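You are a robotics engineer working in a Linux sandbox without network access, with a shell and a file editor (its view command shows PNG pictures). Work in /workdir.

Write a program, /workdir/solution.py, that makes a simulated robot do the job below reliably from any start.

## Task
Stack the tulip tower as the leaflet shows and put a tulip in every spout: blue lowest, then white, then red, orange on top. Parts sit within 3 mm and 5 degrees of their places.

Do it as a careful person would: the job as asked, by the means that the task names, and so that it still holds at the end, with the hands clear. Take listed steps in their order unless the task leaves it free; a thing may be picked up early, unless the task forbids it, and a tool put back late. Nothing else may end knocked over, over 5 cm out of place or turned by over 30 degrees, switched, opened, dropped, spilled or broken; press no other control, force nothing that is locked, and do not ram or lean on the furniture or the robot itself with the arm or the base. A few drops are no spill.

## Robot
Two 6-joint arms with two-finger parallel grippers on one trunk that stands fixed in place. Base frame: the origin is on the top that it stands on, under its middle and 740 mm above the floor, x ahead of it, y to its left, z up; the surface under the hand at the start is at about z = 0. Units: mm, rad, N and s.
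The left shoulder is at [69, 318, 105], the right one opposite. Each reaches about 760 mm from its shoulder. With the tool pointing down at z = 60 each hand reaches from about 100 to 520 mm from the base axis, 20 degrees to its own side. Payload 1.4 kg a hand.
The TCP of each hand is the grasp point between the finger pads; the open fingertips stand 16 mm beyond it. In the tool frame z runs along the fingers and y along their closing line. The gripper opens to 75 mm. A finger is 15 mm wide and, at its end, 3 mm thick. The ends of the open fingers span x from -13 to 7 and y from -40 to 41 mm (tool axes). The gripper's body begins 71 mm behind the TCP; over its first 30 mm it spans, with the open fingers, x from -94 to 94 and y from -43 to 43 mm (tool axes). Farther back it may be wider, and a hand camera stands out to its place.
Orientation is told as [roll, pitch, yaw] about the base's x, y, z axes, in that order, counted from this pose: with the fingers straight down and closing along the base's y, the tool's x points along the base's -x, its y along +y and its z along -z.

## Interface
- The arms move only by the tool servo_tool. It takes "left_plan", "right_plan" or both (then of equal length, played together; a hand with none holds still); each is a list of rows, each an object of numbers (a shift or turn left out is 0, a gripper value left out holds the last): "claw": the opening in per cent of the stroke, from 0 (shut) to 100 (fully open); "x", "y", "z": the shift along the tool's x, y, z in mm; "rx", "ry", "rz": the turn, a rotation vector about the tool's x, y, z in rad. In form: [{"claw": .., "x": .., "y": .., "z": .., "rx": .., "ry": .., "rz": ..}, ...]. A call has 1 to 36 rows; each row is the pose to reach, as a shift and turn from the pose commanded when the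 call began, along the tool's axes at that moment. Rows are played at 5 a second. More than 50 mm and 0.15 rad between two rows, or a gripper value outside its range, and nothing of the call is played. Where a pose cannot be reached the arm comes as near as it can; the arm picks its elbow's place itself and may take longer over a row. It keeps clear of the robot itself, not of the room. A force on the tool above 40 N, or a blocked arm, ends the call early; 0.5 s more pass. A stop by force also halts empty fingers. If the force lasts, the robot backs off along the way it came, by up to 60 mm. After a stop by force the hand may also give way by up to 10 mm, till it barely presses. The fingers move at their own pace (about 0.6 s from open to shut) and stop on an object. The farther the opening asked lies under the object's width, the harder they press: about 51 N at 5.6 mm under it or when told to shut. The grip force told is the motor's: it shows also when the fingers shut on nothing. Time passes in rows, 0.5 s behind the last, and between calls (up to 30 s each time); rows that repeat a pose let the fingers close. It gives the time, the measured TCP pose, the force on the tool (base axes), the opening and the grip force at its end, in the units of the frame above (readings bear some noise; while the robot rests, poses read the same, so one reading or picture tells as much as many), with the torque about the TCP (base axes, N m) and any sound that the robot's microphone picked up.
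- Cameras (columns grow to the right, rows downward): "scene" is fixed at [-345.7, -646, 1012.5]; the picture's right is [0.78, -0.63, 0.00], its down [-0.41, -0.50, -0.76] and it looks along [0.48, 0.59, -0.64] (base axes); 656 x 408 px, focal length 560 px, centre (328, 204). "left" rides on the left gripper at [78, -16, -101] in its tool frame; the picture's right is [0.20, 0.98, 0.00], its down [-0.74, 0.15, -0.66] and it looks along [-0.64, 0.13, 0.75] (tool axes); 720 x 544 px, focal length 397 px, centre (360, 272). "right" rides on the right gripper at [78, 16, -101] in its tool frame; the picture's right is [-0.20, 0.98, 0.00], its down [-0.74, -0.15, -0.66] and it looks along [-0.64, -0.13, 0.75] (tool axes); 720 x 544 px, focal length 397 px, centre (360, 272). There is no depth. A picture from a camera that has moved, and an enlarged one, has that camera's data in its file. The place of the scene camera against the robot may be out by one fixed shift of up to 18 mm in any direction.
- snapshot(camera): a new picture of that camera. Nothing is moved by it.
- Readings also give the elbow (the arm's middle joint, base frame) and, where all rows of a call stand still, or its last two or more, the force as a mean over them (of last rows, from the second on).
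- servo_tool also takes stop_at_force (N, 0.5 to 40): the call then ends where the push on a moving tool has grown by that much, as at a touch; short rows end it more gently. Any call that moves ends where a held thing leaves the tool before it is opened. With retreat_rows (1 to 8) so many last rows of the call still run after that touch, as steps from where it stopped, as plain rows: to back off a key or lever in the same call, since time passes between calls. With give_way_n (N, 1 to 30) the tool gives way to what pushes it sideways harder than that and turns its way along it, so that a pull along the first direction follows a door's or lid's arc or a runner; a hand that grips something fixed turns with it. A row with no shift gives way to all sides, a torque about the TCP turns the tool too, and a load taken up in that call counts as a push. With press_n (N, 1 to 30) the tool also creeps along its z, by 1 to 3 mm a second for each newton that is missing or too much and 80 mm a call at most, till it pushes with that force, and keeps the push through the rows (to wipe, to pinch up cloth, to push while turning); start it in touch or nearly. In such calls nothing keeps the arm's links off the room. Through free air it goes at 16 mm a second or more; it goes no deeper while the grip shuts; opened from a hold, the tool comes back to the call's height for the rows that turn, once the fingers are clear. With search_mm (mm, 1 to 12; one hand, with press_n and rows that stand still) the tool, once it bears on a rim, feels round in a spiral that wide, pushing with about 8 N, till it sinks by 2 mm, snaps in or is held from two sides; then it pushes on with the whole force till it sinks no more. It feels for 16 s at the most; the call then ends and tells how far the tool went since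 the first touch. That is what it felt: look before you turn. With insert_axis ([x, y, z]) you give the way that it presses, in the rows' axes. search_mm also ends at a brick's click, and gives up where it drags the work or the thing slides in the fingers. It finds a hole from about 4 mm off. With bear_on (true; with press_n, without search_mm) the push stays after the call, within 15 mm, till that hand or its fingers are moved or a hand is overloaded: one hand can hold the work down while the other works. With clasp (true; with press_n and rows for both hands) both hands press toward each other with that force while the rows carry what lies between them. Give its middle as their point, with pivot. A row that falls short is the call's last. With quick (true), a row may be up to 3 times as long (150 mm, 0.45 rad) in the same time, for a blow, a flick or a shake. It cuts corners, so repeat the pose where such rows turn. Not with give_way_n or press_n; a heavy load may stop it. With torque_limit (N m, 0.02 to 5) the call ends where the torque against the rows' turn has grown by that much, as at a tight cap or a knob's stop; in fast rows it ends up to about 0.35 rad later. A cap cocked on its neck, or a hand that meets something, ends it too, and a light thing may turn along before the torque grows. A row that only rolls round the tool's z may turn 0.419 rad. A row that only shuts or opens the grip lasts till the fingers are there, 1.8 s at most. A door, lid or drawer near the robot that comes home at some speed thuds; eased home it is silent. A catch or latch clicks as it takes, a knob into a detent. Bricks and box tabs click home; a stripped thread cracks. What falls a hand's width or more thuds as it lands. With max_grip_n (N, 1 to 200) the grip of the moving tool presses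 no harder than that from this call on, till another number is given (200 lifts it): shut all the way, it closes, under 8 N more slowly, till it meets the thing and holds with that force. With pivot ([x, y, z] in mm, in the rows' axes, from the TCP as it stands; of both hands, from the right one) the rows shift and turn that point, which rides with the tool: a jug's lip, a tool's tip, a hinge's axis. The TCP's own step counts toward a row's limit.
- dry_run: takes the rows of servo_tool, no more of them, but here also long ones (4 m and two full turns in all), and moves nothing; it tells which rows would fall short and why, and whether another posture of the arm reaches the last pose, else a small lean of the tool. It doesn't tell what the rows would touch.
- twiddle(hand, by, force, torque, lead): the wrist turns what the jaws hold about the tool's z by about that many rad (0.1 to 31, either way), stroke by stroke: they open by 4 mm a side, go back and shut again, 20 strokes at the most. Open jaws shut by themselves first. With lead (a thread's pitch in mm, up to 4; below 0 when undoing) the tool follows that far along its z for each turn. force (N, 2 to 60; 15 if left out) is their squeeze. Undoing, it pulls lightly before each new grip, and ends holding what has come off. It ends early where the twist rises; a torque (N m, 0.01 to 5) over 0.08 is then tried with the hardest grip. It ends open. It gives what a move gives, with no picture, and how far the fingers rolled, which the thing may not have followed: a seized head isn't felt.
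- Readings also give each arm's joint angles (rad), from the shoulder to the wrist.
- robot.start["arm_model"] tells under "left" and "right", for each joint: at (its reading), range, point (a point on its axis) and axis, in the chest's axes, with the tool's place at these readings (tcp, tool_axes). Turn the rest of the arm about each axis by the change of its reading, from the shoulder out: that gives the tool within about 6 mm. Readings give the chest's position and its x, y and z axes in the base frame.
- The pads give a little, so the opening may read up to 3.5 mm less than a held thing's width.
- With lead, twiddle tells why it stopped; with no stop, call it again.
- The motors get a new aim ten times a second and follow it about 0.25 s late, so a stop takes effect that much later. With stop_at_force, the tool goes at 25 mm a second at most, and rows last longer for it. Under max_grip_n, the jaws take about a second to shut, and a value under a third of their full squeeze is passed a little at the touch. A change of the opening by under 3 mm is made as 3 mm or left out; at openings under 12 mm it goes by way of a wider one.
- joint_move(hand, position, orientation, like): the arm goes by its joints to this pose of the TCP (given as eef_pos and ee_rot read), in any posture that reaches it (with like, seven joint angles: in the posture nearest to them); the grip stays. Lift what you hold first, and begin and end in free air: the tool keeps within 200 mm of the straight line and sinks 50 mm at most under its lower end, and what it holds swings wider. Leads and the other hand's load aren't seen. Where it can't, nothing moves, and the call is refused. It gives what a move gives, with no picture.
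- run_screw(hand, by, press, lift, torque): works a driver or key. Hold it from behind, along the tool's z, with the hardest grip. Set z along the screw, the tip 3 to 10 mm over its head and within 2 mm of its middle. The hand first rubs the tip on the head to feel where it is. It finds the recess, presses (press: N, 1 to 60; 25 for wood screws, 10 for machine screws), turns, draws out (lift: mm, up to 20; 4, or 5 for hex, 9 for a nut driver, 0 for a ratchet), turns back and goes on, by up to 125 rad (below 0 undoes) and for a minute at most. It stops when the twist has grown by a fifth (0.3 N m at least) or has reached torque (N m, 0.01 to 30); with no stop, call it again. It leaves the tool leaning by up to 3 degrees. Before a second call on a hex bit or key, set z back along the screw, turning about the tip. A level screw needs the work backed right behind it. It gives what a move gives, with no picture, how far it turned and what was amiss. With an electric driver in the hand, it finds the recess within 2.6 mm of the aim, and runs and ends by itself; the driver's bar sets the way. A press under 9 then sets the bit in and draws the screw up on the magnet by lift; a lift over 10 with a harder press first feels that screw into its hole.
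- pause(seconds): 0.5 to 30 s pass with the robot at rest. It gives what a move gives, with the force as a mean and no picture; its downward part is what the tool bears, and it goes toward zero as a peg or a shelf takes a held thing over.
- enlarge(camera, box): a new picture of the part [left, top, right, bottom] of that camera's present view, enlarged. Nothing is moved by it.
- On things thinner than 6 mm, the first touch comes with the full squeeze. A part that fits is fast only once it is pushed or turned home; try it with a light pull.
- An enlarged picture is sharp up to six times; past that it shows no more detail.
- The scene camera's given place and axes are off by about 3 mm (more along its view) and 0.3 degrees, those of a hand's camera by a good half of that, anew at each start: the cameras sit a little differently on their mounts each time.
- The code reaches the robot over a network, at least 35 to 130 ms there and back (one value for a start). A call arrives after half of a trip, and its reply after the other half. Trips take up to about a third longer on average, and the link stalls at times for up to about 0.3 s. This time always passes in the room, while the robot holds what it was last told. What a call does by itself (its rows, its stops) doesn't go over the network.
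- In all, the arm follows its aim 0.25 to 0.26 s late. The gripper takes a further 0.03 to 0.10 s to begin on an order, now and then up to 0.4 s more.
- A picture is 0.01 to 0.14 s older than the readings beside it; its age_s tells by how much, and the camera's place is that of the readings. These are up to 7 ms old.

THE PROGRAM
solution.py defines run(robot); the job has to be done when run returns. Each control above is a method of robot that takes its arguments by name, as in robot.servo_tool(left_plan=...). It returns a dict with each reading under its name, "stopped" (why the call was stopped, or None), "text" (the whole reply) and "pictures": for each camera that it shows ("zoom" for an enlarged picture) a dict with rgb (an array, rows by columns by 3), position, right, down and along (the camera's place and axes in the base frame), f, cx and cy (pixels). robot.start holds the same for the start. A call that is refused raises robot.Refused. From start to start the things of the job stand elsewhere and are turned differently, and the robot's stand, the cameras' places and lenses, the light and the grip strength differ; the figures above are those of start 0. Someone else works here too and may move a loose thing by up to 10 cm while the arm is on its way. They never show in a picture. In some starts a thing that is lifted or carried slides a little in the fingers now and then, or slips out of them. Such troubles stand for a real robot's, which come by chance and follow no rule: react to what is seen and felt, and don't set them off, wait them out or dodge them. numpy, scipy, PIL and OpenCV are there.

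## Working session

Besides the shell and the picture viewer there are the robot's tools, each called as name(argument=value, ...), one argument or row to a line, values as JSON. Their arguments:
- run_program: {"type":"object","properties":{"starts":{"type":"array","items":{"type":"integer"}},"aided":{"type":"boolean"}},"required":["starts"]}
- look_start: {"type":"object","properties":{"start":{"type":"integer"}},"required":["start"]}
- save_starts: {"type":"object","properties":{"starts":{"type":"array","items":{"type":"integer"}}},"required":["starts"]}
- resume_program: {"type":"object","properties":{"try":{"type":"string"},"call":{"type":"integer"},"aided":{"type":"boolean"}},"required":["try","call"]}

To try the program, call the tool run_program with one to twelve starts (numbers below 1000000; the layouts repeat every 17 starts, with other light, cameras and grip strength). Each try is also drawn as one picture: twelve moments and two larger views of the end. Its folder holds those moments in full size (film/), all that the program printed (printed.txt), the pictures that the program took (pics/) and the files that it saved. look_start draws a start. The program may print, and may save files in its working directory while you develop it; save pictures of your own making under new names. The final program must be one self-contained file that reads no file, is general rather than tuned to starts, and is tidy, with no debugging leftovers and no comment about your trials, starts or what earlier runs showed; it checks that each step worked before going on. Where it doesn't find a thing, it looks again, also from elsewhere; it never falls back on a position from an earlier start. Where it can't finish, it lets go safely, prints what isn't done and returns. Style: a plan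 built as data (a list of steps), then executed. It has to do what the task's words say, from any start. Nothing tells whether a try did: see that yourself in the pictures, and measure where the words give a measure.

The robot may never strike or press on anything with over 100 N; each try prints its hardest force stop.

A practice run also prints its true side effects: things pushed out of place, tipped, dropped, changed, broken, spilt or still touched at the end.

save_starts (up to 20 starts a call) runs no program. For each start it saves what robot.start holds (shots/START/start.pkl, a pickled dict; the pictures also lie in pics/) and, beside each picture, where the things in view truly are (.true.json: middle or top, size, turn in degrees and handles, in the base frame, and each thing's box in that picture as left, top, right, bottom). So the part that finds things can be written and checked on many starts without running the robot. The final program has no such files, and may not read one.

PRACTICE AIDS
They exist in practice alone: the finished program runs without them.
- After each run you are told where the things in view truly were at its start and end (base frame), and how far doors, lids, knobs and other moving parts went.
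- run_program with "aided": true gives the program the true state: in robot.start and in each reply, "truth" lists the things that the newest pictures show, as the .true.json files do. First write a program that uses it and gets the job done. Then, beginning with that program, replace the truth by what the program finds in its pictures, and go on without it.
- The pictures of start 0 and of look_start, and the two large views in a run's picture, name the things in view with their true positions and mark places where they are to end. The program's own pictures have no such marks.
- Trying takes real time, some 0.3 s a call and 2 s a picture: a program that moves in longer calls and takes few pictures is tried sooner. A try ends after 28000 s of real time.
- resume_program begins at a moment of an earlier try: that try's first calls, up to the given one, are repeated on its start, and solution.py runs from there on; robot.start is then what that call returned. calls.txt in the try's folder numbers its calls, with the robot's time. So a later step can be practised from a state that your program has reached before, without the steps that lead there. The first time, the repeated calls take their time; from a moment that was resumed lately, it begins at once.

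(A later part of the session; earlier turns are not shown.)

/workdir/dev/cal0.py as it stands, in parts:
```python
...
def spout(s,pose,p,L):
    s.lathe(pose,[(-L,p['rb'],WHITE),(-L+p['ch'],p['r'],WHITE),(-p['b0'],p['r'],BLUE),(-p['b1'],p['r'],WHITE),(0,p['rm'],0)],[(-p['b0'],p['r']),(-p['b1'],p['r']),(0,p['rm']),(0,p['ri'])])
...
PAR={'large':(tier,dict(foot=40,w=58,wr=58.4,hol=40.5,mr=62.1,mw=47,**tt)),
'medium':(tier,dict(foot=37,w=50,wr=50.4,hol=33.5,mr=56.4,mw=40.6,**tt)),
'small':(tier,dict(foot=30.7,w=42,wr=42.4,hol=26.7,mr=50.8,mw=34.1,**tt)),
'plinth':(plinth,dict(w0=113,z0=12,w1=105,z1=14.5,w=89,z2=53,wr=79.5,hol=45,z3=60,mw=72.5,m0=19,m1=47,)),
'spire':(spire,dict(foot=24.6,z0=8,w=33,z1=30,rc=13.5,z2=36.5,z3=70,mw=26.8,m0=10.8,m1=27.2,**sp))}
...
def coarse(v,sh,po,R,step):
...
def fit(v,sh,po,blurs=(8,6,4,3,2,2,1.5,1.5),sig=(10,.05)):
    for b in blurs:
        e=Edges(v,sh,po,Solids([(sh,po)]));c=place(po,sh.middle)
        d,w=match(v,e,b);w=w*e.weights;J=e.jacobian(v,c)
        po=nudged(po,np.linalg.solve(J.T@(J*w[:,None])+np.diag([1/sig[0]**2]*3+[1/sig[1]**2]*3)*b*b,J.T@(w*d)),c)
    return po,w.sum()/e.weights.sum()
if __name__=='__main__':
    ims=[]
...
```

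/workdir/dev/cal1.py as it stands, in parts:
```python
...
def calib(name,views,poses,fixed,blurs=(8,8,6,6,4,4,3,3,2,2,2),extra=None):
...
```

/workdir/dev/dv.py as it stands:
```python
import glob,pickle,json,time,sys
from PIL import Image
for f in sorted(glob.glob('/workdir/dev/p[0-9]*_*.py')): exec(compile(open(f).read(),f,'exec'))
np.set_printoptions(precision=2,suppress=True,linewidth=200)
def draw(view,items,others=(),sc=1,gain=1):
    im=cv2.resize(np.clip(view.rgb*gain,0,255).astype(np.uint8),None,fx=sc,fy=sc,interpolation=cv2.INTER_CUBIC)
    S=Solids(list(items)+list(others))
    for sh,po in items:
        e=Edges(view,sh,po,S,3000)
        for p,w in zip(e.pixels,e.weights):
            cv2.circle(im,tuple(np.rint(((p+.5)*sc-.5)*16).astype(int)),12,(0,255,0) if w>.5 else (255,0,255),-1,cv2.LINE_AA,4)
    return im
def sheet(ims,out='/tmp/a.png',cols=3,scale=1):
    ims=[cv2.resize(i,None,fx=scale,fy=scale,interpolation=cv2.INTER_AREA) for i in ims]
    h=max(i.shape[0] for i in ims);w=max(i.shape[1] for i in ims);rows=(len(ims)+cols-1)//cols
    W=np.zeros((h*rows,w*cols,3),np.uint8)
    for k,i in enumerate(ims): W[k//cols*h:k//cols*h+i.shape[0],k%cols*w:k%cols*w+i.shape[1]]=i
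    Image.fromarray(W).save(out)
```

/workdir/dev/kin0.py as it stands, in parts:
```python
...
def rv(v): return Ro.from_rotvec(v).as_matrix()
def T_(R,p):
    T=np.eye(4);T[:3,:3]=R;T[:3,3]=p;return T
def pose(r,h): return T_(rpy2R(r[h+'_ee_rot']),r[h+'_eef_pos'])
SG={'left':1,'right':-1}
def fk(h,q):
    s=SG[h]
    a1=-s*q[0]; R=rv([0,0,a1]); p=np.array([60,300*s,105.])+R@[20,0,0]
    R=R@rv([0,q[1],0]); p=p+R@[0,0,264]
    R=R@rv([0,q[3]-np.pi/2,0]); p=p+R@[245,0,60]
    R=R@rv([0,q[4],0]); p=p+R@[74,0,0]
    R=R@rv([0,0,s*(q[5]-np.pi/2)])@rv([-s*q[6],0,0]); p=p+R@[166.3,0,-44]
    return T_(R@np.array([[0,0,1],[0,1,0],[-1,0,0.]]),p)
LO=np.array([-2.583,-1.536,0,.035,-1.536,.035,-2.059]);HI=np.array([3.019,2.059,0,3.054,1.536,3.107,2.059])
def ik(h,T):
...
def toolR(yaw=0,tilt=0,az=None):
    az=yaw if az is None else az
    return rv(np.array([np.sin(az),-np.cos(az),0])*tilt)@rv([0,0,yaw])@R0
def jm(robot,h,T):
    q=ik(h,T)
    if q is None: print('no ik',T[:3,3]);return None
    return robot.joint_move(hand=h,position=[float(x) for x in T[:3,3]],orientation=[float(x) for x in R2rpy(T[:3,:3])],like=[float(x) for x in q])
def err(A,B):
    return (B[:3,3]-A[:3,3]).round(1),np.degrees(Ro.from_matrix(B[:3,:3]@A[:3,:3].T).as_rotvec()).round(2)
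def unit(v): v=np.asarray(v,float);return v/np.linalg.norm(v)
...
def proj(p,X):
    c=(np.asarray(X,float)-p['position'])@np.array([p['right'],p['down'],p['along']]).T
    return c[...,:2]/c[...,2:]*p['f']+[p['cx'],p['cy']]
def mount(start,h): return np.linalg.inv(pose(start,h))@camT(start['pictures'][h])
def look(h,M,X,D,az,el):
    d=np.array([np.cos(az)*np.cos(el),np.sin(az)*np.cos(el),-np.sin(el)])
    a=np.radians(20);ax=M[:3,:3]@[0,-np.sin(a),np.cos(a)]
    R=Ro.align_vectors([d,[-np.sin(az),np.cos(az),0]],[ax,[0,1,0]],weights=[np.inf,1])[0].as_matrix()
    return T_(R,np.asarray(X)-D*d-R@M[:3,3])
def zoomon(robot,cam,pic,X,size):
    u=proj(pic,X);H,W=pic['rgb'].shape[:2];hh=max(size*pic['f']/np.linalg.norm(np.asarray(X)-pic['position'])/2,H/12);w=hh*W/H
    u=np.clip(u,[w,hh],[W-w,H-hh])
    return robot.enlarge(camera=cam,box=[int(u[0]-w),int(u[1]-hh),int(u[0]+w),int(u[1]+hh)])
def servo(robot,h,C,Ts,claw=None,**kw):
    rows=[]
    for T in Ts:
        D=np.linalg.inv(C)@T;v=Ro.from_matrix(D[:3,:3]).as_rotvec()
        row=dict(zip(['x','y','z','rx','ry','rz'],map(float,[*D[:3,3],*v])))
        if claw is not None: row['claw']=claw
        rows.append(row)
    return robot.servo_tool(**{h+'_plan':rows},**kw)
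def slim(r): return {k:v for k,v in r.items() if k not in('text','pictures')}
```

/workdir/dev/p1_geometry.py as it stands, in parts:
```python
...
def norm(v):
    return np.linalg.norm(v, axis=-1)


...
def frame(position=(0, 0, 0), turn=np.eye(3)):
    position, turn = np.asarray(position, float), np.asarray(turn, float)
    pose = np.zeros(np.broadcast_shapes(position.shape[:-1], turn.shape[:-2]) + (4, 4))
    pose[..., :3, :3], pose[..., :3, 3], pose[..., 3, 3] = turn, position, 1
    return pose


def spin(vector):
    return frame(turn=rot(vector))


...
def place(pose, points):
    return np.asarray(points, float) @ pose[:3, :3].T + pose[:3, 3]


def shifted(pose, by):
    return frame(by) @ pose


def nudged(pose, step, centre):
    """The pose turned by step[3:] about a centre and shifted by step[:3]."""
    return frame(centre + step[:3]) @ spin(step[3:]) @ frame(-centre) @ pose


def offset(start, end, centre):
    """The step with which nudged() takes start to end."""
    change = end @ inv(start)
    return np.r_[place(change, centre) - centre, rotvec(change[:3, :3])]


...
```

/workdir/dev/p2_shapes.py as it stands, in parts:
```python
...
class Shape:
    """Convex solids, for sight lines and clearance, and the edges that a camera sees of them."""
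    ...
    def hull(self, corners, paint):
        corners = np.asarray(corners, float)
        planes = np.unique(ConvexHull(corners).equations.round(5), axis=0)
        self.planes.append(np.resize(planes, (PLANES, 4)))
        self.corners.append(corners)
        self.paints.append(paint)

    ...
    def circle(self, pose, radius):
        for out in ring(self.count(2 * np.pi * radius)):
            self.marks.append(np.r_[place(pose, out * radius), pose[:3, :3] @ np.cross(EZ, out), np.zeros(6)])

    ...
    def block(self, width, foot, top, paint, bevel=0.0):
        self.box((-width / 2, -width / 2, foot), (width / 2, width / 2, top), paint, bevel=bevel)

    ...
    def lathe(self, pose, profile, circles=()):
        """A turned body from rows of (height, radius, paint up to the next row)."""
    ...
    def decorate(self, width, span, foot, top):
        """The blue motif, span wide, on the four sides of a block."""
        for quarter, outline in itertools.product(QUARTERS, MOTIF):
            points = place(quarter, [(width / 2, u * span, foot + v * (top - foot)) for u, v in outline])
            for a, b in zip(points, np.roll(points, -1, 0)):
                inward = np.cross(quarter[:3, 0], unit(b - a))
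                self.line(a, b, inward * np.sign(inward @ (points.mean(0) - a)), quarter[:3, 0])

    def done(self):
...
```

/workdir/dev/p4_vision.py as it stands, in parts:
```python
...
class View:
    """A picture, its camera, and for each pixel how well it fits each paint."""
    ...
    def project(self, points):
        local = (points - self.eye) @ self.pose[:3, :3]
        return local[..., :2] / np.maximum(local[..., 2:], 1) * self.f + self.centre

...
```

```bash
cd /workdir/dev; cat > err2.py <<'E'
from dv import *
import kin0
from scipy.optimize import least_squares
J=[0,1,3,4,5,6]
def height(h,q):
    T=kin0.fk(h,q)
    e=np.array([0,0,264*np.cos(q[1])]);w=place(T,[-44,0,-166.3]);p=w[2]+74*np.sin(q[1]+q[3]+q[4]-np.pi/2)
    return np.array([place(T,[-35,0,-110])[2]*.8+w[2]*.4+p*.4+(p+e[2])/2*1.+e[2]*1.2])*9.81e-3
def grav(h,q):
    return np.array([-(height(h,q+np.eye(7)[j]*1e-4)-height(h,q))[0]/1e-4 for j in J])
for s in (0,17):
  out=pickle.load(open(f'err{s}.pkl','rb'))
  for h in ('left','right'):
    E=[o for o in out if o[0]=='pose' and o[1]==h]
    Q=[kin0.ik(h,kin0.pose(o[3],h)) for o in E];Q=[q if q is not None else np.array(o[3][h+'_joint angles']) for q,o in zip(Q,E)]
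    G=[grav(h,q) for q in Q];S=[np.tanh((kin0.ik(h,o[2])-q)[J]/.004) for o,q in zip(E,Q)]
    for mode in ('off','off+mount','+grav','+grav+sign'):
        def res(x):
            r=[]
            for o,q,g,sg in zip(E,Q,G,S):
                qq=q.copy();qq[J]+=x[:6]+x[12:18]*g*('grav' in mode)+x[18:24]*sg*('sign' in mode)
                T=kin0.fk(h,qq)@frame(x[6:9],rot(x[9:12])) if mode!='off' else kin0.fk(h,qq)
                r.append(offset(T,o[4],T[:3,3])*[1,1,1,200,200,200])
            return np.r_[np.ravel(r),x[:6]/.1,x[6:9]/3,x[9:12]/.005,x[12:]/.05]
        f=least_squares(res,np.zeros(24),loss='soft_l1');r=f.fun[:6*len(E)].reshape(-1,6)*[1,1,1,.2865,.2865,.2865];x=f.x
        print(s,h,mode,'rms',np.sqrt((r**2).mean(0)).round(2))
        if mode in('off+mount','+grav+sign'): print('    off deg',(x[:6]/DEG).round(2),'mount',x[6:9].round(1),(x[9:12]/DEG).round(2),*(['\n    comp mrad/Nm',(x[12:18]*1e3).round(1),'sign',(x[18:]*1e3).round(1)] if 'sign' in mode else []))
  for j in J:
    E=[o for o in out if o[0]==f'j{j}']
    d=np.array([(kin0.ik('left',o[4])-o[3]['left_joint angles'])[j] if kin0.ik('left',o[4]) is not None else np.nan for o in E])
    m=np.array([o[3]['left_joint angles'][j] for o in E])
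    if s==0: print(j,((m-m[4])*1e3).round().astype(int),'\n  ',((d-d[0])*1e3).round())
E
export OMP_NUM_THREADS=1 OPENBLAS_NUM_THREADS=1; time python3 err2.py
```

```text
0 left off rms [2.34 2.68 3.79 0.29 0.39 0.2 ]
0 left off+mount rms [1.3  1.49 3.76 0.25 0.31 0.19]
    off deg [ 1.05 -2.41  3.13 -3.65  0.81  4.11] mount [ 1.6 -0.5 -9.9] [-0.28 -0.34 -0.  ]
0 left +grav rms [0.93 1.59 2.2  0.18 0.36 0.2 ]
0 left +grav+sign rms [0.9  1.35 1.78 0.19 0.35 0.15]
    off deg [ 1.03 -2.9  -1.8  -4.12  0.72  4.11] mount [  0.9  -0.5 -10.3] [-0.32 -0.35 -0.  ] 
    comp mrad/Nm [ 0.   3.2 17.7 20.9 18.4  0.8] sign [-2.2 -1.6 -5.3 -1.3 -1.9 -0.6]
0 right off rms [2.56 1.43 1.73 0.27 0.21 0.26]
0 right off+mount rms [0.91 0.8  1.3  0.14 0.12 0.21]
    off deg [ 0.11  0.46  0.04  0.96  1.54 -0.39] mount [-3.4  1.5  1.7] [ 0.18  0.3  -0.01]
0 right +grav rms [0.83 0.7  1.07 0.16 0.12 0.22]
0 right +grav+sign rms [0.72 0.61 1.08 0.15 0.13 0.16]
    off deg [ 0.08  0.48 -2.93  1.36  1.55 -0.44] mount [-2.7  1.7  2.9] [ 0.2   0.32 -0.01] 
    comp mrad/Nm [  0.    0.3   8.   -2.6 -13.6  -9.3] sign [-2.5 -0.5  0.8  0.6 -1.3 -2. ]
0 [-24 -19 -15 -12   0   6  20  32  32  32  28  27  18  14  -1   4] 
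   [ 0. -5. -6. -4. -4. -4. -3. -2. -2. -2.  2.  3.  2.  2.  1. -3.]
1 [-3 -1 -1  0  0  7 28 39 39 39 39 37 37 37 21 21] 
   [ 0. -2. -2. -4. -3. -3. -5. -4. -4. -3. -3. -2. -2. -1. -3. -3.]
3 [-12 -12 -10  -3   0   9  20  32  32  32  32  32  32  21  16  16] 
   [ 0. -1. -2. -1. -1. -1.  1.  2.  1.  2.  2.  1.  1.  5.  2.  2.]
4 [-51 -44 -35 -20   0  15  41  45  43  43  41  20  12  -7 -37 -35] 
   [ 0. -1. -0.  1. -1. -2. -3. -4. -2. -2. -2.  1. -1.  1.  0. -1.]
5 [-52 -44 -35 -17   0  12  40  77  75  73  66  52  38  24  -9   0] 
   [ 0. -1. -3. -3. -3. -2. -4. -4. -2. -0.  1.  1.  1.  2.  1. -3.]
6 [-52 -43 -26 -14   0  16  49  74  74  74  72  54  40  25  -1   4] 
   [ 0. -3. -3. -3. -2. -3. -4. -3. -3. -2. -1. -1. -0. -1. -1. -3.]
17 left off rms [2.44 2.3  3.57 0.25 0.35 0.17]
17 left off+mount rms [1.42 1.34 3.56 0.25 0.34 0.15]
    off deg [ 1.19 -2.67  3.48 -3.86  0.95  4.61] mount [ 2.2  0.6 -6.9] [-0.24  0.03 -0.01]
17 left +grav rms [1.04 1.39 1.92 0.23 0.38 0.16]
17 left +grav+sign rms [1.   1.23 1.64 0.21 0.36 0.12]
    off deg [ 1.2  -3.16 -0.63 -4.24  0.87  4.62] mount [ 1.6  0.6 -6.9] [-0.31  0.   -0.01] 
    comp mrad/Nm [-0.   3.5 14.6 19.9 14.2 -2. ] sign [-1.7 -2.2 -4.9 -1.6 -2.4 -1.1]
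17 right off rms [1.66 1.63 1.94 0.24 0.22 0.27]
17 right off+mount rms [1.   0.92 1.54 0.18 0.12 0.24]
    off deg [ 0.22  0.63 -0.12  1.    1.63 -0.36] mount [-1.3 -0.3  3.5] [0.16 0.39 0.  ]
17 right +grav rms [0.93 0.79 1.24 0.2  0.12 0.25]
17 right +grav+sign rms [0.81 0.73 1.27 0.2  0.13 0.18]
    off deg [ 0.18  0.83 -2.78  1.27  1.66 -0.39] mount [-0.5  0.   4.3] [ 0.2   0.45 -0.  ] 
    comp mrad/Nm [  0.   -0.1   7.3  -2.6 -23.2 -18.2] sign [-2.3 -0.1  0.5  0.6 -1.4 -2.2]
real	0m28.370s
user	0m28.052s
sys	0m0.051s
```

```bash
cd /workdir/dev; cat kin0.py - > ../solution.py <<'E'
OFF={'left':([1.05,-2.41,0,3.13,-3.65,.81,4.11],[0,0,-10]),'right':([.11,.46,0,.04,.96,1.54,-.39],[-2,1,2])}
def cmd(h,T):
    q=ik(h,T@T_(np.eye(3),-np.array(OFF[h][1])))
    if q is None: return None
    q=q-np.radians(OFF[h][0])
    return None if (q<LO).any() or (q>HI).any() else fk(h,q)
def true(h,r): return fk(h,np.array(r[h+'_joint angles'])+np.radians(OFF[h][0]))@T_(np.eye(3),OFF[h][1])
def run(robot):
    log=[];rng=np.random.default_rng(1);sc=robot.start['pictures']['scene'];C={}
    def go(h,T):
        c=cmd(h,T);r=jm(robot,h,c);C[h]=c;return robot.pause(seconds=.5)
    def line(h,T,n,claw=None,**kw):
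        c=cmd(h,T);a=C[h];d=Ro.from_matrix(c[:3,:3]@a[:3,:3].T).as_rotvec()
        Ts=[T_(rv(d*s)@a[:3,:3],a[:3,3]*(1-s)+c[:3,3]*s) for s in list(np.linspace(0,1,n+1)[1:])+[1,1]]
        r=servo(robot,h,a,Ts,claw,**kw);C[h]=c;print(r['stopped'],r[h+'_finger_gap'],r[h+'_gripper_force'],err(T,true(h,r)));return r
    go('left',T_(toolR(1.,.6),[230,560,230]))
    h='right'
    for name,ax,claw in [('side',[0,1,0],100),('back',[-1,0,0],100),('back',[-1,0,0],30),('side',[0,-1,0],30),('end',[0,0,1],100)]:
        for it in range(20000):
            p=rng.uniform([150,-600,220],[480,-100,420]);d=unit(sc['position']-p)
            R=rv(d*rng.uniform(-3.2,3.2))@Ro.align_vectors([d],[ax])[0].as_matrix();T=T_(R,p+R@[0,0,60])
            if cmd(h,T) is not None and T[2,3]>200 and (T@[90,0,-100,1])[2]>170 and (abs(proj(sc,p)-[328,204])<[250,130]).all(): break
        else: print('none',name);continue
        try: go(h,T)
        except robot.Refused as e: print(e);continue
        r=line(h,T,3,claw)
        log.append((name,h,true(h,r),slim(r),zoomon(robot,'scene',sc,(T@[0,0,-100,1])[:3],330)['pictures']['zoom']))
        log.append(('own',h,true(h,r),slim(r),robot.snapshot(camera=h)['pictures'][h]))
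        log.append(('all',h,true(h,r),slim(r),robot.snapshot(camera='scene')['pictures']['scene']))
    MR=mount(robot.start,'right')
    def show(name,X,size):
        for az,el in [(1.2,.0),(1.7,-.2),(1.45,.35)]:
            T=look('right',MR,X,300,az,el)
            if cmd('right',T) is None: print('no',az);continue
            try: r=go('right',T)
            except robot.Refused as e: print(e);continue
            pic=dict(zip(['right','down','along','position'],(true('right',r)@MR)[:3].T),f=397,cx=360,cy=272,rgb=np.zeros((544,720)))
            z=zoomon(robot,'right',pic,X,size)['pictures']['zoom'];z['true']=true('right',r)@MR
            log.append((name,'left',true('left',r),slim(r),z))
        log.append((name+'own','left',true('left',r),slim(r),robot.snapshot(camera='left')['pictures']['left']))
        go('right',T_(toolR(0,.8),[350,-300,300]))
    go('right',T_(toolR(0,.8),[350,-300,300]))
    h='left'
    for name,p,yaw,tilt,claw in [('medium',[432,218,42],-9,.45,100),('large',[140,34,42],-82,.3,100),('tulip',[341,435,106],28,.5,60)]:
        G=T_(toolR(np.radians(yaw),tilt),p);up=T_(np.eye(3),[0,0,100])
        go(h,T_(toolR(np.radians(yaw),.7),[p[0],p[1],250]));line(h,up@G,8,claw);r=line(h,G,10)
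        log.append((name+'own','left',true('left',r),slim(r),robot.snapshot(camera='left')['pictures']['left']))
        line(h,G,5,0);line(h,up@G,10);line(h,T_(toolR(np.radians(yaw),.7),[p[0],p[1],260]),6)
        S=T_(toolR(-.3,.7),[380,230,300]);go(h,S)
        show(name,(S@([0,0,10,1] if name!='tulip' else [20,0,35,1]))[:3],170)
        if name=='tulip': break
        go(h,T_(toolR(np.radians(yaw),.7),[p[0],p[1],250]));line(h,up@G,8);line(h,G,12);line(h,G,4,100);line(h,up@G,8);line(h,T_(toolR(np.radians(yaw),.7),[p[0],p[1],260]),6)
    pickle.dump((log,{h:mount(robot.start,h) for h in SG}),open('log.pkl','wb'))
E
```

```text
(no output)
```

run_program(
  starts=[0],
)

```text
start 0: the program ran to its end; ended at 116 s after 84 calls; force stops 0; side effects: tulip red is still touched; picture: runs/010_start0/film.png
truly, at the start (base frame, mm): large tower tier middle [140.0, 34.0, 29.0], turned -172.0 degrees; medium tower tier middle [432.0, 218.0, 29.0], turned -9.0 degrees; small tower tier middle [513.0, 347.0, 29.0], turned -11.0 degrees; tower spire middle [331.0, 260.0, 35.0], turned 34.0 degrees; blue wooden tulip middle [198.0, 406.0, 66.0], turned -60.0 degrees; blue wooden tulip middle [273.0, -85.0, 66.0], turned -77.0 degrees; blue wooden tulip middle [301.0, 412.0, 66.0], turned -60.0 degrees; blue wooden tulip middle [238.0, -140.0, 66.0], turned -77.0 degrees; white wooden tulip middle [261.0, 389.0, 66.0], turned -60.0 degrees; white wooden tulip middle [183.0, -105.0, 66.0], turned -77.0 degrees; white wooden tulip middle [318.0, 475.0, 66.0], turned -60.0 degrees; white wooden tulip middle [328.0, -119.0, 66.0], turned -77.0 degrees; red wooden tulip middle [278.0, 452.0, 66.0], turned -60.0 degrees; red wooden tulip middle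 [189.0, -151.0, 66.0], turned -77.0 degrees; red wooden tulip middle [341.0, 435.0, 66.0], turned -60.0 degrees; red wooden tulip middle [228.0, -95.0, 66.0], turned -77.0 degrees
truly, at the end (base frame, mm): large tower tier middle [132.0, 39.0, 29.0], turned -173.0 degrees; medium tower tier middle [427.0, 226.0, 29.0], turned -8.0 degrees; small tower tier middle [513.0, 347.0, 29.0], turned -11.0 degrees; tower spire middle [331.0, 260.0, 35.0], turned 34.0 degrees; blue wooden tulip middle [198.0, 407.0, 66.0], turned -59.0 degrees; blue wooden tulip middle [302.0, 413.0, 66.0], turned -59.0 degrees; white wooden tulip middle [262.0, 390.0, 66.0], turned -59.0 degrees; white wooden tulip middle [318.0, 476.0, 65.0], turned -49.0 degrees; red wooden tulip middle [278.0, 453.0, 66.0], turned -59.0 degrees; red wooden tulip middle [382.0, 231.0, 258.0], turned -105.0 degrees; tulip tower plinth middle [290.0, 150.0, 30.0], turned -90.0 degrees; yellow wooden tulip middle [238.0, 430.0, 66.0], turned -59.0 degrees; beech tulip holder middle [267.0, 421.0, 16.0], turned -59.0 degrees; beech tulip holder middle [253.0, -113.0, 16.0], turned -77.0 degrees; tulip tower leaflet middle [625.0, 33.0, 133.0], turned -88.0 degrees
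it found no way there; nothing moved
it found no way there; nothing moved
it found no way there; nothing moved
None 22.7 0.1 (array([2.1, 2. , 1.7]), array([ 0.01, -0.31,  1.24]))
none end
None 75.0 0.1 (array([-1.3, -1.6,  7.3]), array([ 0.28, -0.62, -0.59]))
None 75.0 0.1 (array([ 0.9, -0.9,  8.1]), array([ 0.27, -0.67, -0.41]))
None 50.1 50.9 (array([ 1.5, -1.4,  8.2]), array([ 0.08, -0.81, -0.36]))
None 50.1 50.8 (array([ -2.5,  -0.4, -15.9]), array([ 0.81,  2.2 , -0.47]))
None 50.1 51.0 (array([  0.8,  -0.8, -16.2]), array([ 0.17,  2.32, -0.37]))
no 1.45
None 50.1 50.7 (array([-4.2,  2.5,  3.8]), array([ 0.56,  0.34, -0.61]))
None 50.1 50.7 (array([-4.8,  2.6,  8.5]), array([ 0.6 ,  0.74, -0.51]))
None 75.0 0.0 (array([1.8, 1.1, 9.3]), array([ 0.2 , -1.06, -0.5 ]))
None 75.0 0.1 (array([  1.1,   0.8, -10.8]), array([ 0.47,  0.88, -0.46]))
None 75.0 0.0 (array([ 3.7,  0.3, -8.7]), array([ 0.1 ,  0.82, -0.35]))
None 75.0 0.0 (array([ 1.1, -4.1,  6.3]), array([-1.77,  0.33,  0.42]))
None 75.0 0.1 (array([-1.6, -1.4,  6.3]), array([-0.82,  0.6 ,  0.33]))
None 58.1 50.7 (array([-0.7, -1.4,  6.4]), array([-0.79,  0.28,  0.31]))
None 58.1 50.8 (array([ -0.4,   3.3, -12.5]), array([1.89, 1.07, 0.37]))
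None 58.1 50.4 (array([ -0.4,   0.6, -12. ]), array([2.42, 0.52, 0.21]))
no 1.45
None 58.1 50.5 (array([-0.8,  2.1,  3.1]), array([0.06, 0.79, 0.46]))
None 58.1 50.9 (array([-3.1,  4.1,  6.6]), array([0.63, 0.95, 0.48]))
None 75.0 0.0 (array([-0.9, -1.1,  5.8]), array([-0.68,  0.56,  0.59]))
None 75.0 0.1 (array([-0.4,  0.7, -8.7]), array([0.94, 1.06, 0.47]))
None 75.0 0.0 (array([ 0.2, -2.4, -6.3]), array([ 0.69, -0.02,  0.35]))
None 45.0 0.0 (array([1. , 0.6, 2.8]), array([ 0.91, -1.08, -0.61]))
None 45.0 0.1 (array([0.1, 0.2, 2.3]), array([-0.01,  0.38, -0.61]))
None 22.6 51.1 (array([1.3, 0.2, 2.1]), array([-0.02,  0.06, -0.69]))
None 22.4 50.7 (array([-1. , -1.6, -1.9]), array([ 0.  , -0.13, -0.58]))
None 22.4 51.3 (array([ -2.8,  -2.6, -11.6]), array([-1.27,  2.49, -0.59]))
no 1.45
```

```bash
cd /workdir/dev; cat > g1.py <<'E'
from dv import *
L,M=pickle.load(open('../runs/010_start0/log.pkl','rb'))
print([(i,l[0]) for i,l in enumerate(L)])
sheet([l[4]['rgb'] for l in L if l[0] not in('own','all')][:12],cols=4,scale=.65)
E
python3 g1.py
```

```text
[(0, 'side'), (1, 'own'), (2, 'all'), (3, 'mediumown'), (4, 'medium'), (5, 'medium'), (6, 'mediumown'), (7, 'largeown'), (8, 'large'), (9, 'large'), (10, 'largeown'), (11, 'tulipown'), (12, 'tulip'), (13, 'tulip'), (14, 'tulipown')]
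```

View /tmp/a.png

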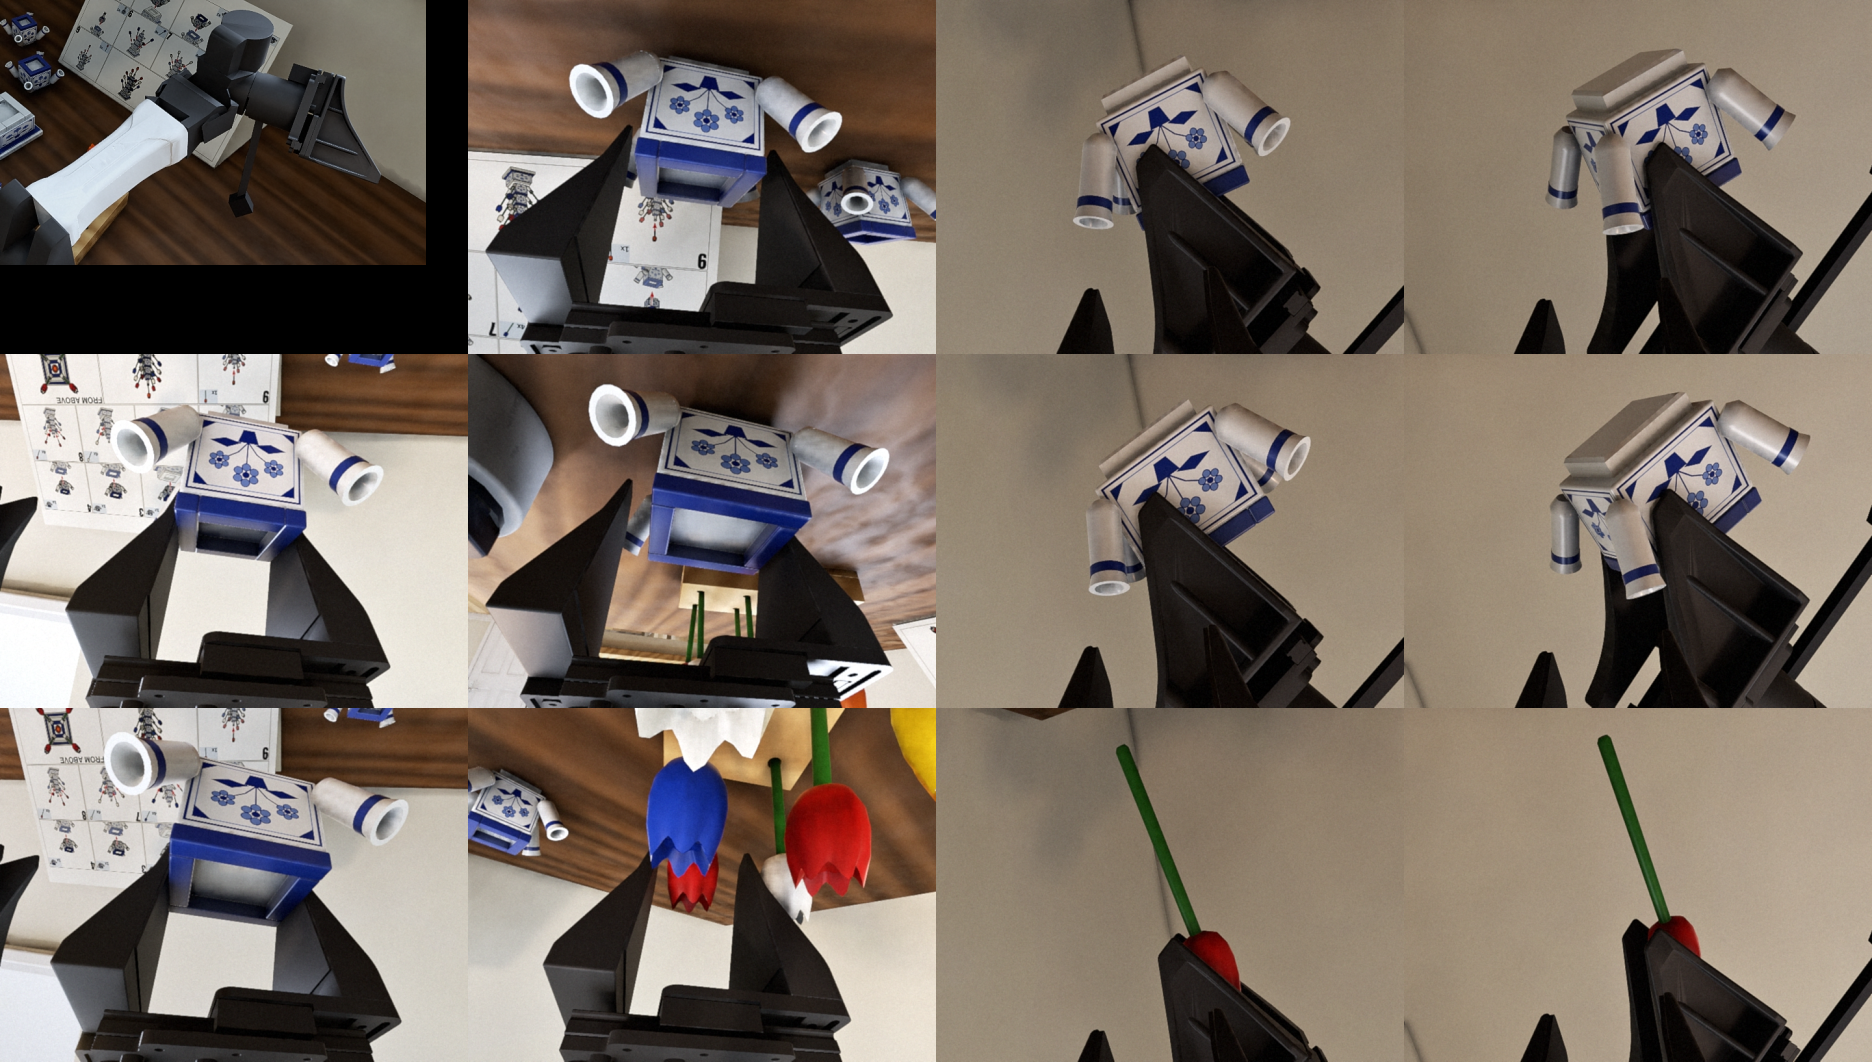

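```bash
cd /workdir/dev; cat > g2.py <<'E'
from dv import *
L,M=pickle.load(open('../runs/010_start0/log.pkl','rb'))
def rect(v,T,a,b,lim,sc,gain,step=20,off=(0,0,0)):
    U,V=np.meshgrid(np.arange(lim[0],lim[1],1/sc),np.arange(lim[2],lim[3],1/sc))
    px=v.project(place(T,U[...,None]*a+V[...,None]*b+off)).astype(np.float32)
    im=np.clip(255*(cv2.remap(v.rgb,px,None,cv2.INTER_CUBIC).clip(0)/255)**gain,0,255).astype(np.uint8)
    for u in range(int(np.ceil(lim[0]/step))*step,lim[1],step):
        im[::6,int((u-lim[0])*sc)]=(255,0,0);cv2.putText(im,str(u),(int((u-lim[0])*sc),12),0,.4,(255,255,0))
    for u in range(int(np.ceil(lim[2]/step))*step,lim[3],step):
        im[int((u-lim[2])*sc),::6]=(255,0,0);cv2.putText(im,str(u),(0,int((u-lim[2])*sc)),0,.4,(255,255,0))
    return im
if __name__=='__main__':
    l=L[0];v=View(l[4]);v.camera.pose=shifted(v.pose,[2.2,8.5,7.4])@np.eye(4);v.camera.pose=nudged(v.pose,np.r_[0,0,0,np.array([.075,.012,-.234])*DEG],v.eye)
    a=rect(v,l[2],EZ,EX,(-330,40,-170,130),2.6,.5)
    b=np.clip(255*(L[1][4]['rgb']/255)**.5,0,255).astype(np.uint8)
    sheet([a,b],cols=2);print(l[3]['right_joint angles'])
E
python3 g2.py
```

```text
[-0.059, -0.443, 0.0, 1.812, 0.192, 2.704, -0.705]
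```

View /tmp/a.png

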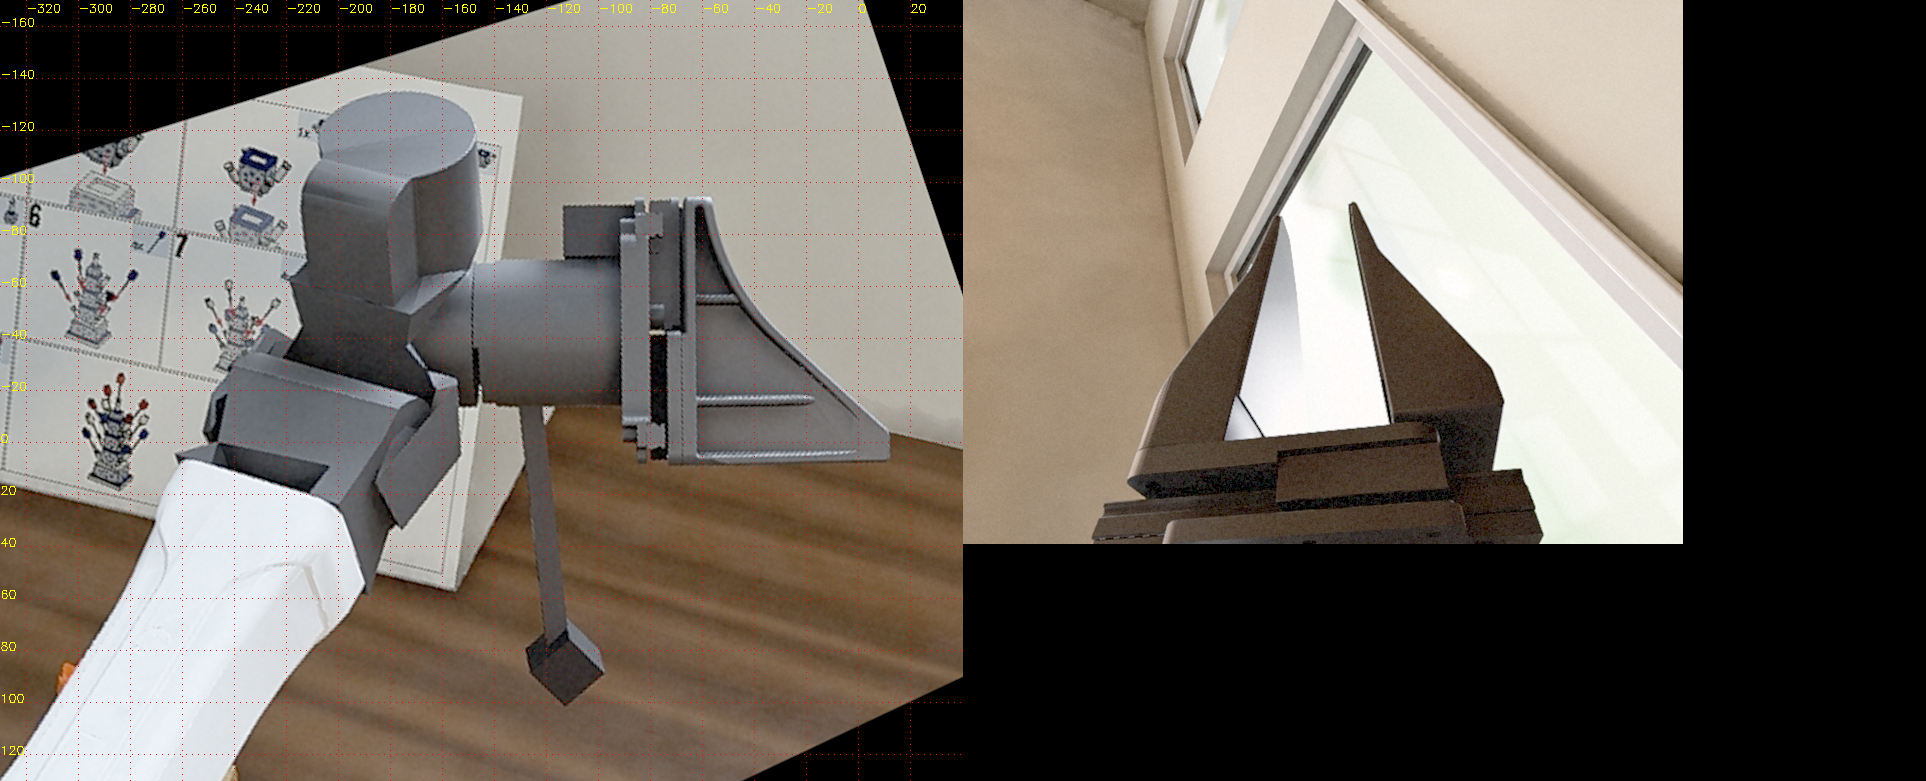

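```bash
cd /workdir/dev; cat > g3.py <<'E'
from g2 import *
ims=[]
for l,h in ((L[7],'left'),(L[14],'left')):
    v=View(l[4]);v.camera.pose=M[h];print(l[3][h+'_finger_gap'])
    ims.append(rect(v,np.eye(4),EY,-EZ,(-100,100,-30,100),4,.45,10,(7,0,0)))
ims.append(L[14][4]['rgb'])
sheet(ims[:2],cols=2)
sheet(ims[2:],'/tmp/b.png',cols=1)
E
python3 g3.py
cat > cal3.py <<'E'
from cal1 import *
import cal0
L,M=pickle.load(open('../runs/010_start0/log.pkl','rb'))
def tier2(p,s):
    a,b=p['f0']/2,p['foot']/2
    s.hull([place(Q,x) for Q in QUARTERS for x in ((a,a,0),(b,b,p['fc']),(b,b,p['z0']))],WHITE)
    for Q in QUARTERS:
        s.line(place(Q,(a,-a,0)),place(Q,(a,a,0)));s.line(place(Q,(b,-b,p['fc'])),place(Q,(b,b,p['fc'])));s.line(place(Q,(b,b,p['fc'])),place(Q,(b,b,p['z0'])))
    s.block(p['w'],p['z0'],p['z1'],PAINTED,.3);s.decorate(p['w'],p['mw'],p['m0'],p['m1'])
    s.rim(p['wr'],p['hol'],p['z1'],p['z2'],BLUE,.2)
    for Q in QUARTERS: spout(s,Q@spin(EZ*np.pi/4)@frame((p['mr'],0,p['mz']),rot(EY*p['tilt']*DEG)),p,p['L'])
    return s.done()
P=pickle.load(open('par.pkl','rb'));ims=[]
for name,idx,tilt,foot in (('medium',(4,5),.45,38),('large',(8,9),.3,43)):
    p={**P[name],'foot':foot,'f0':foot-5,'fc':3.,'ri':6.2};PAR[name]=(tier2,p);sh=tier2(p,Shape());V=[];PO=[]
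    for i in idx:
        l=L[i];v=View(l[4]);v.camera.pose=l[4]['true']
        import kin0
        po=l[2]@inv(frame((0,0,48),kin0.toolR(0,tilt)));po=coarse(v,sh,po,80,4);po,q=fit(v,sh,po,(12,10,8,8,6,6,4,3,2,2));V.append(v);PO.append(po)
    sh=calib(name,V,PO,[k for k in p if k not in('foot','f0','fc','z0','L','rb','ch')],(6,6,4,4,3,3,2,2,2))
    ims+=[draw(v,[(sh,po)],gain=1.3)[:400,180:620] for v,po in zip(V,PO)]
sheet(ims,'/tmp/b.png',cols=4)
E
python3 cal3.py
```

```text
75.0
22.4
medium [0.4  0.39] foot=38.89(0.2) w=50.00 wr=50.64 hol=33.50 mr=56.42 mw=40.34 z0=9.40 z1=50.97 z2=58.00 mz=45.98 tilt=35.06 L=36.46(595.8) rb=4.36(446.6) ch=3.83(596.0) m0=13.81 m1=45.42 r=7.25 rm=8.69 ri=6.20 b0=8.89 b1=5.42 f0=27.24(0.9) fc=2.05
large [0.42 0.4 ] foot=44.89(0.2) w=58.00 wr=58.53 hol=40.81 mr=62.16 mw=47.04 z0=10.53 z1=50.63 z2=58.00 mz=45.67 tilt=35.15 L=36.48(592.8) rb=4.30(454.4) ch=3.76(592.9) m0=13.42 m1=45.13 r=7.19 rm=8.73 ri=6.20 b0=8.89 b1=5.44 f0=39.61(0.4) fc=1.66
```

View /tmp/a.png

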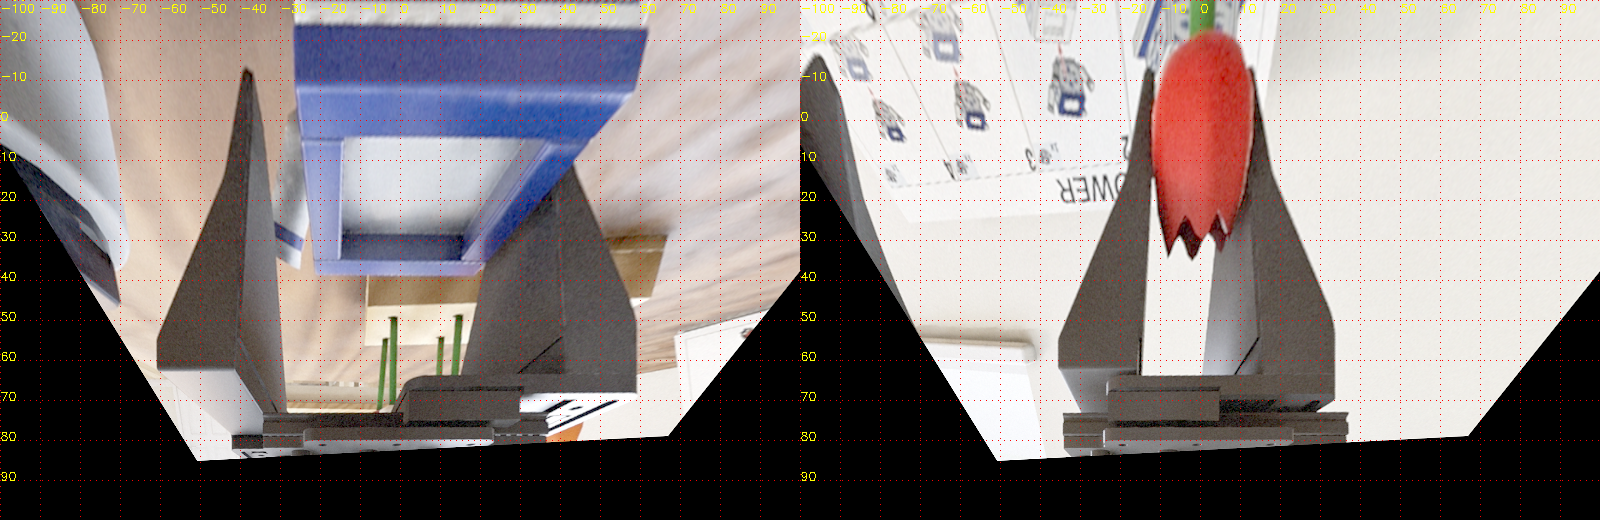

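View /tmp/b.png

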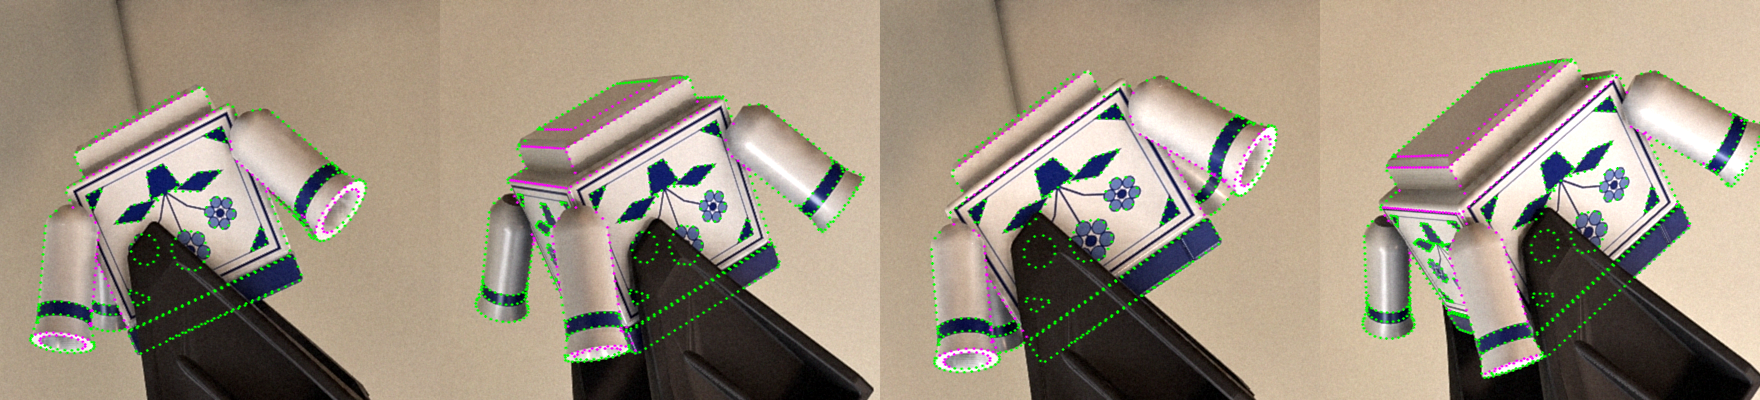

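```bash
cd /workdir/dev; cat > cal4.py <<'E'
from cal1 import *
import cal0,kin0
L10,M=pickle.load(open('../runs/010_start0/log.pkl','rb'))
ZS=[0,1.5,4,8,13,18,23]
def tulip(p,s,col=RED):
    s.lathe(np.eye(4),[(0,p['r0'],GREEN),(2,p['r'],GREEN),(p['zh'],p['r'],GREEN)],[(0,p['r0'])])
    s.lathe(np.eye(4),[(p['zh']+z,p[f'h{i}'],col) for i,z in enumerate(ZS)],[(p['zh'],p['h0'])])
    return s.done()
def rack(p,s):
    s.box((-p['a'],-p['b'],0),(p['a'],p['b'],p['h']),BEECH,bevel=.3)
    for x in (-p['px'],p['px']):
        for y in (-3,-1,1,3): s.circle(frame((x,y*p['py'],p['h'])),p['r'])
    return s.done()
p=dict(r0=2,r=3,zh=85,h0=4.5,h1=7.5,h2=10,h3=11.5,h4=12,h5=11.8,h6=11);PAR['tulip']=(tulip,p);sh=tulip(p,Shape());V=[];PO=[]
for i in (12,13):
    l=L10[i];v=View(l[4]);v.camera.pose=l[4]['true']
    po=l[2]@inv(frame((0,0,100),kin0.toolR(0,.5)));po=coarse(v,sh,po,80,4);po,q=fit(v,sh,po,(12,10,8,8,6,6,4,3,2,2));V.append(v);PO.append(po)
v=View(L10[11][4]);v.camera.pose=L10[11][2]@M['left'];po=frame((278,452,8));po=coarse(v,sh,po,40,4);po,q=fit(v,sh,po,(12,10,8,8,6,6,4,3,2,2));V.append(v);PO.append(po)
sh=calib('tulip',V,PO,['zh'],(6,6,4,4,3,3,2,2,2))
ims=[draw(v,[(sh,po)],gain=1.3) for v,po in zip(V,PO)]
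print([norm(place(po,sh.middle)-v.eye)/norm(place(L10[12][2]@inv(frame((0,0,100),kin0.toolR(0,.5))),sh.middle)-v.eye) for v,po in zip(V,PO)])
p=dict(a=45,b=91,h=32,px=23,py=23,r=4);PAR['rack']=(rack,p);sh=rack(p,Shape());V=[];PO=[]
L17=pickle.load(open('../runs/009_start17/log.pkl','rb'))[0][:7]
for n,pic in [(l[0],l[4]) for l in L17[5:7]]+[(l[0],l[3]['pictures']['zoom']) for l in L[5:7]]:
    v=View(pic);po=frame((267,421,0),rot(EZ*-60*DEG)) if n=='rackL' else frame((253,-113,0),rot(EZ*-77*DEG))
    v.camera.pose=shifted(v.pose,[.4,-10,-.8] if len(V)<2 else [2.2,8.5,7.4]);v.camera.pose=nudged(v.pose,np.r_[0,0,0,np.array([.179,.133,0] if len(V)<2 else [.075,.012,-.234])*DEG],v.eye)
    V.append(v);PO.append(po)
sh=calib('rack',V,PO,['h','px','py'],(8,8,6,6,4,4,3,3,2,2,2))
ims+=[draw(v,[(sh,po)],gain=1.3) for v,po in zip(V,PO)][1:]
sheet(ims,scale=.8)
E
python3 cal4.py
```

```text
tulip [0.87 0.88 0.56] r0=1.06(0.2) r=2.77 zh=85.00 h0=3.55(0.2) h1=7.77(0.3) h2=9.72(0.2) h3=11.50 h4=12.30 h5=12.23(0.2) h6=11.39(0.2)
[np.float64(1.0149856187106339), np.float64(1.0441594947894222), np.float64(0.5617970015673184)]
rack [0.7  0.32 0.44 0.39] a=42.40 b=88.24(0.3) h=32.00 px=23.00 py=23.00 r=3.60
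```

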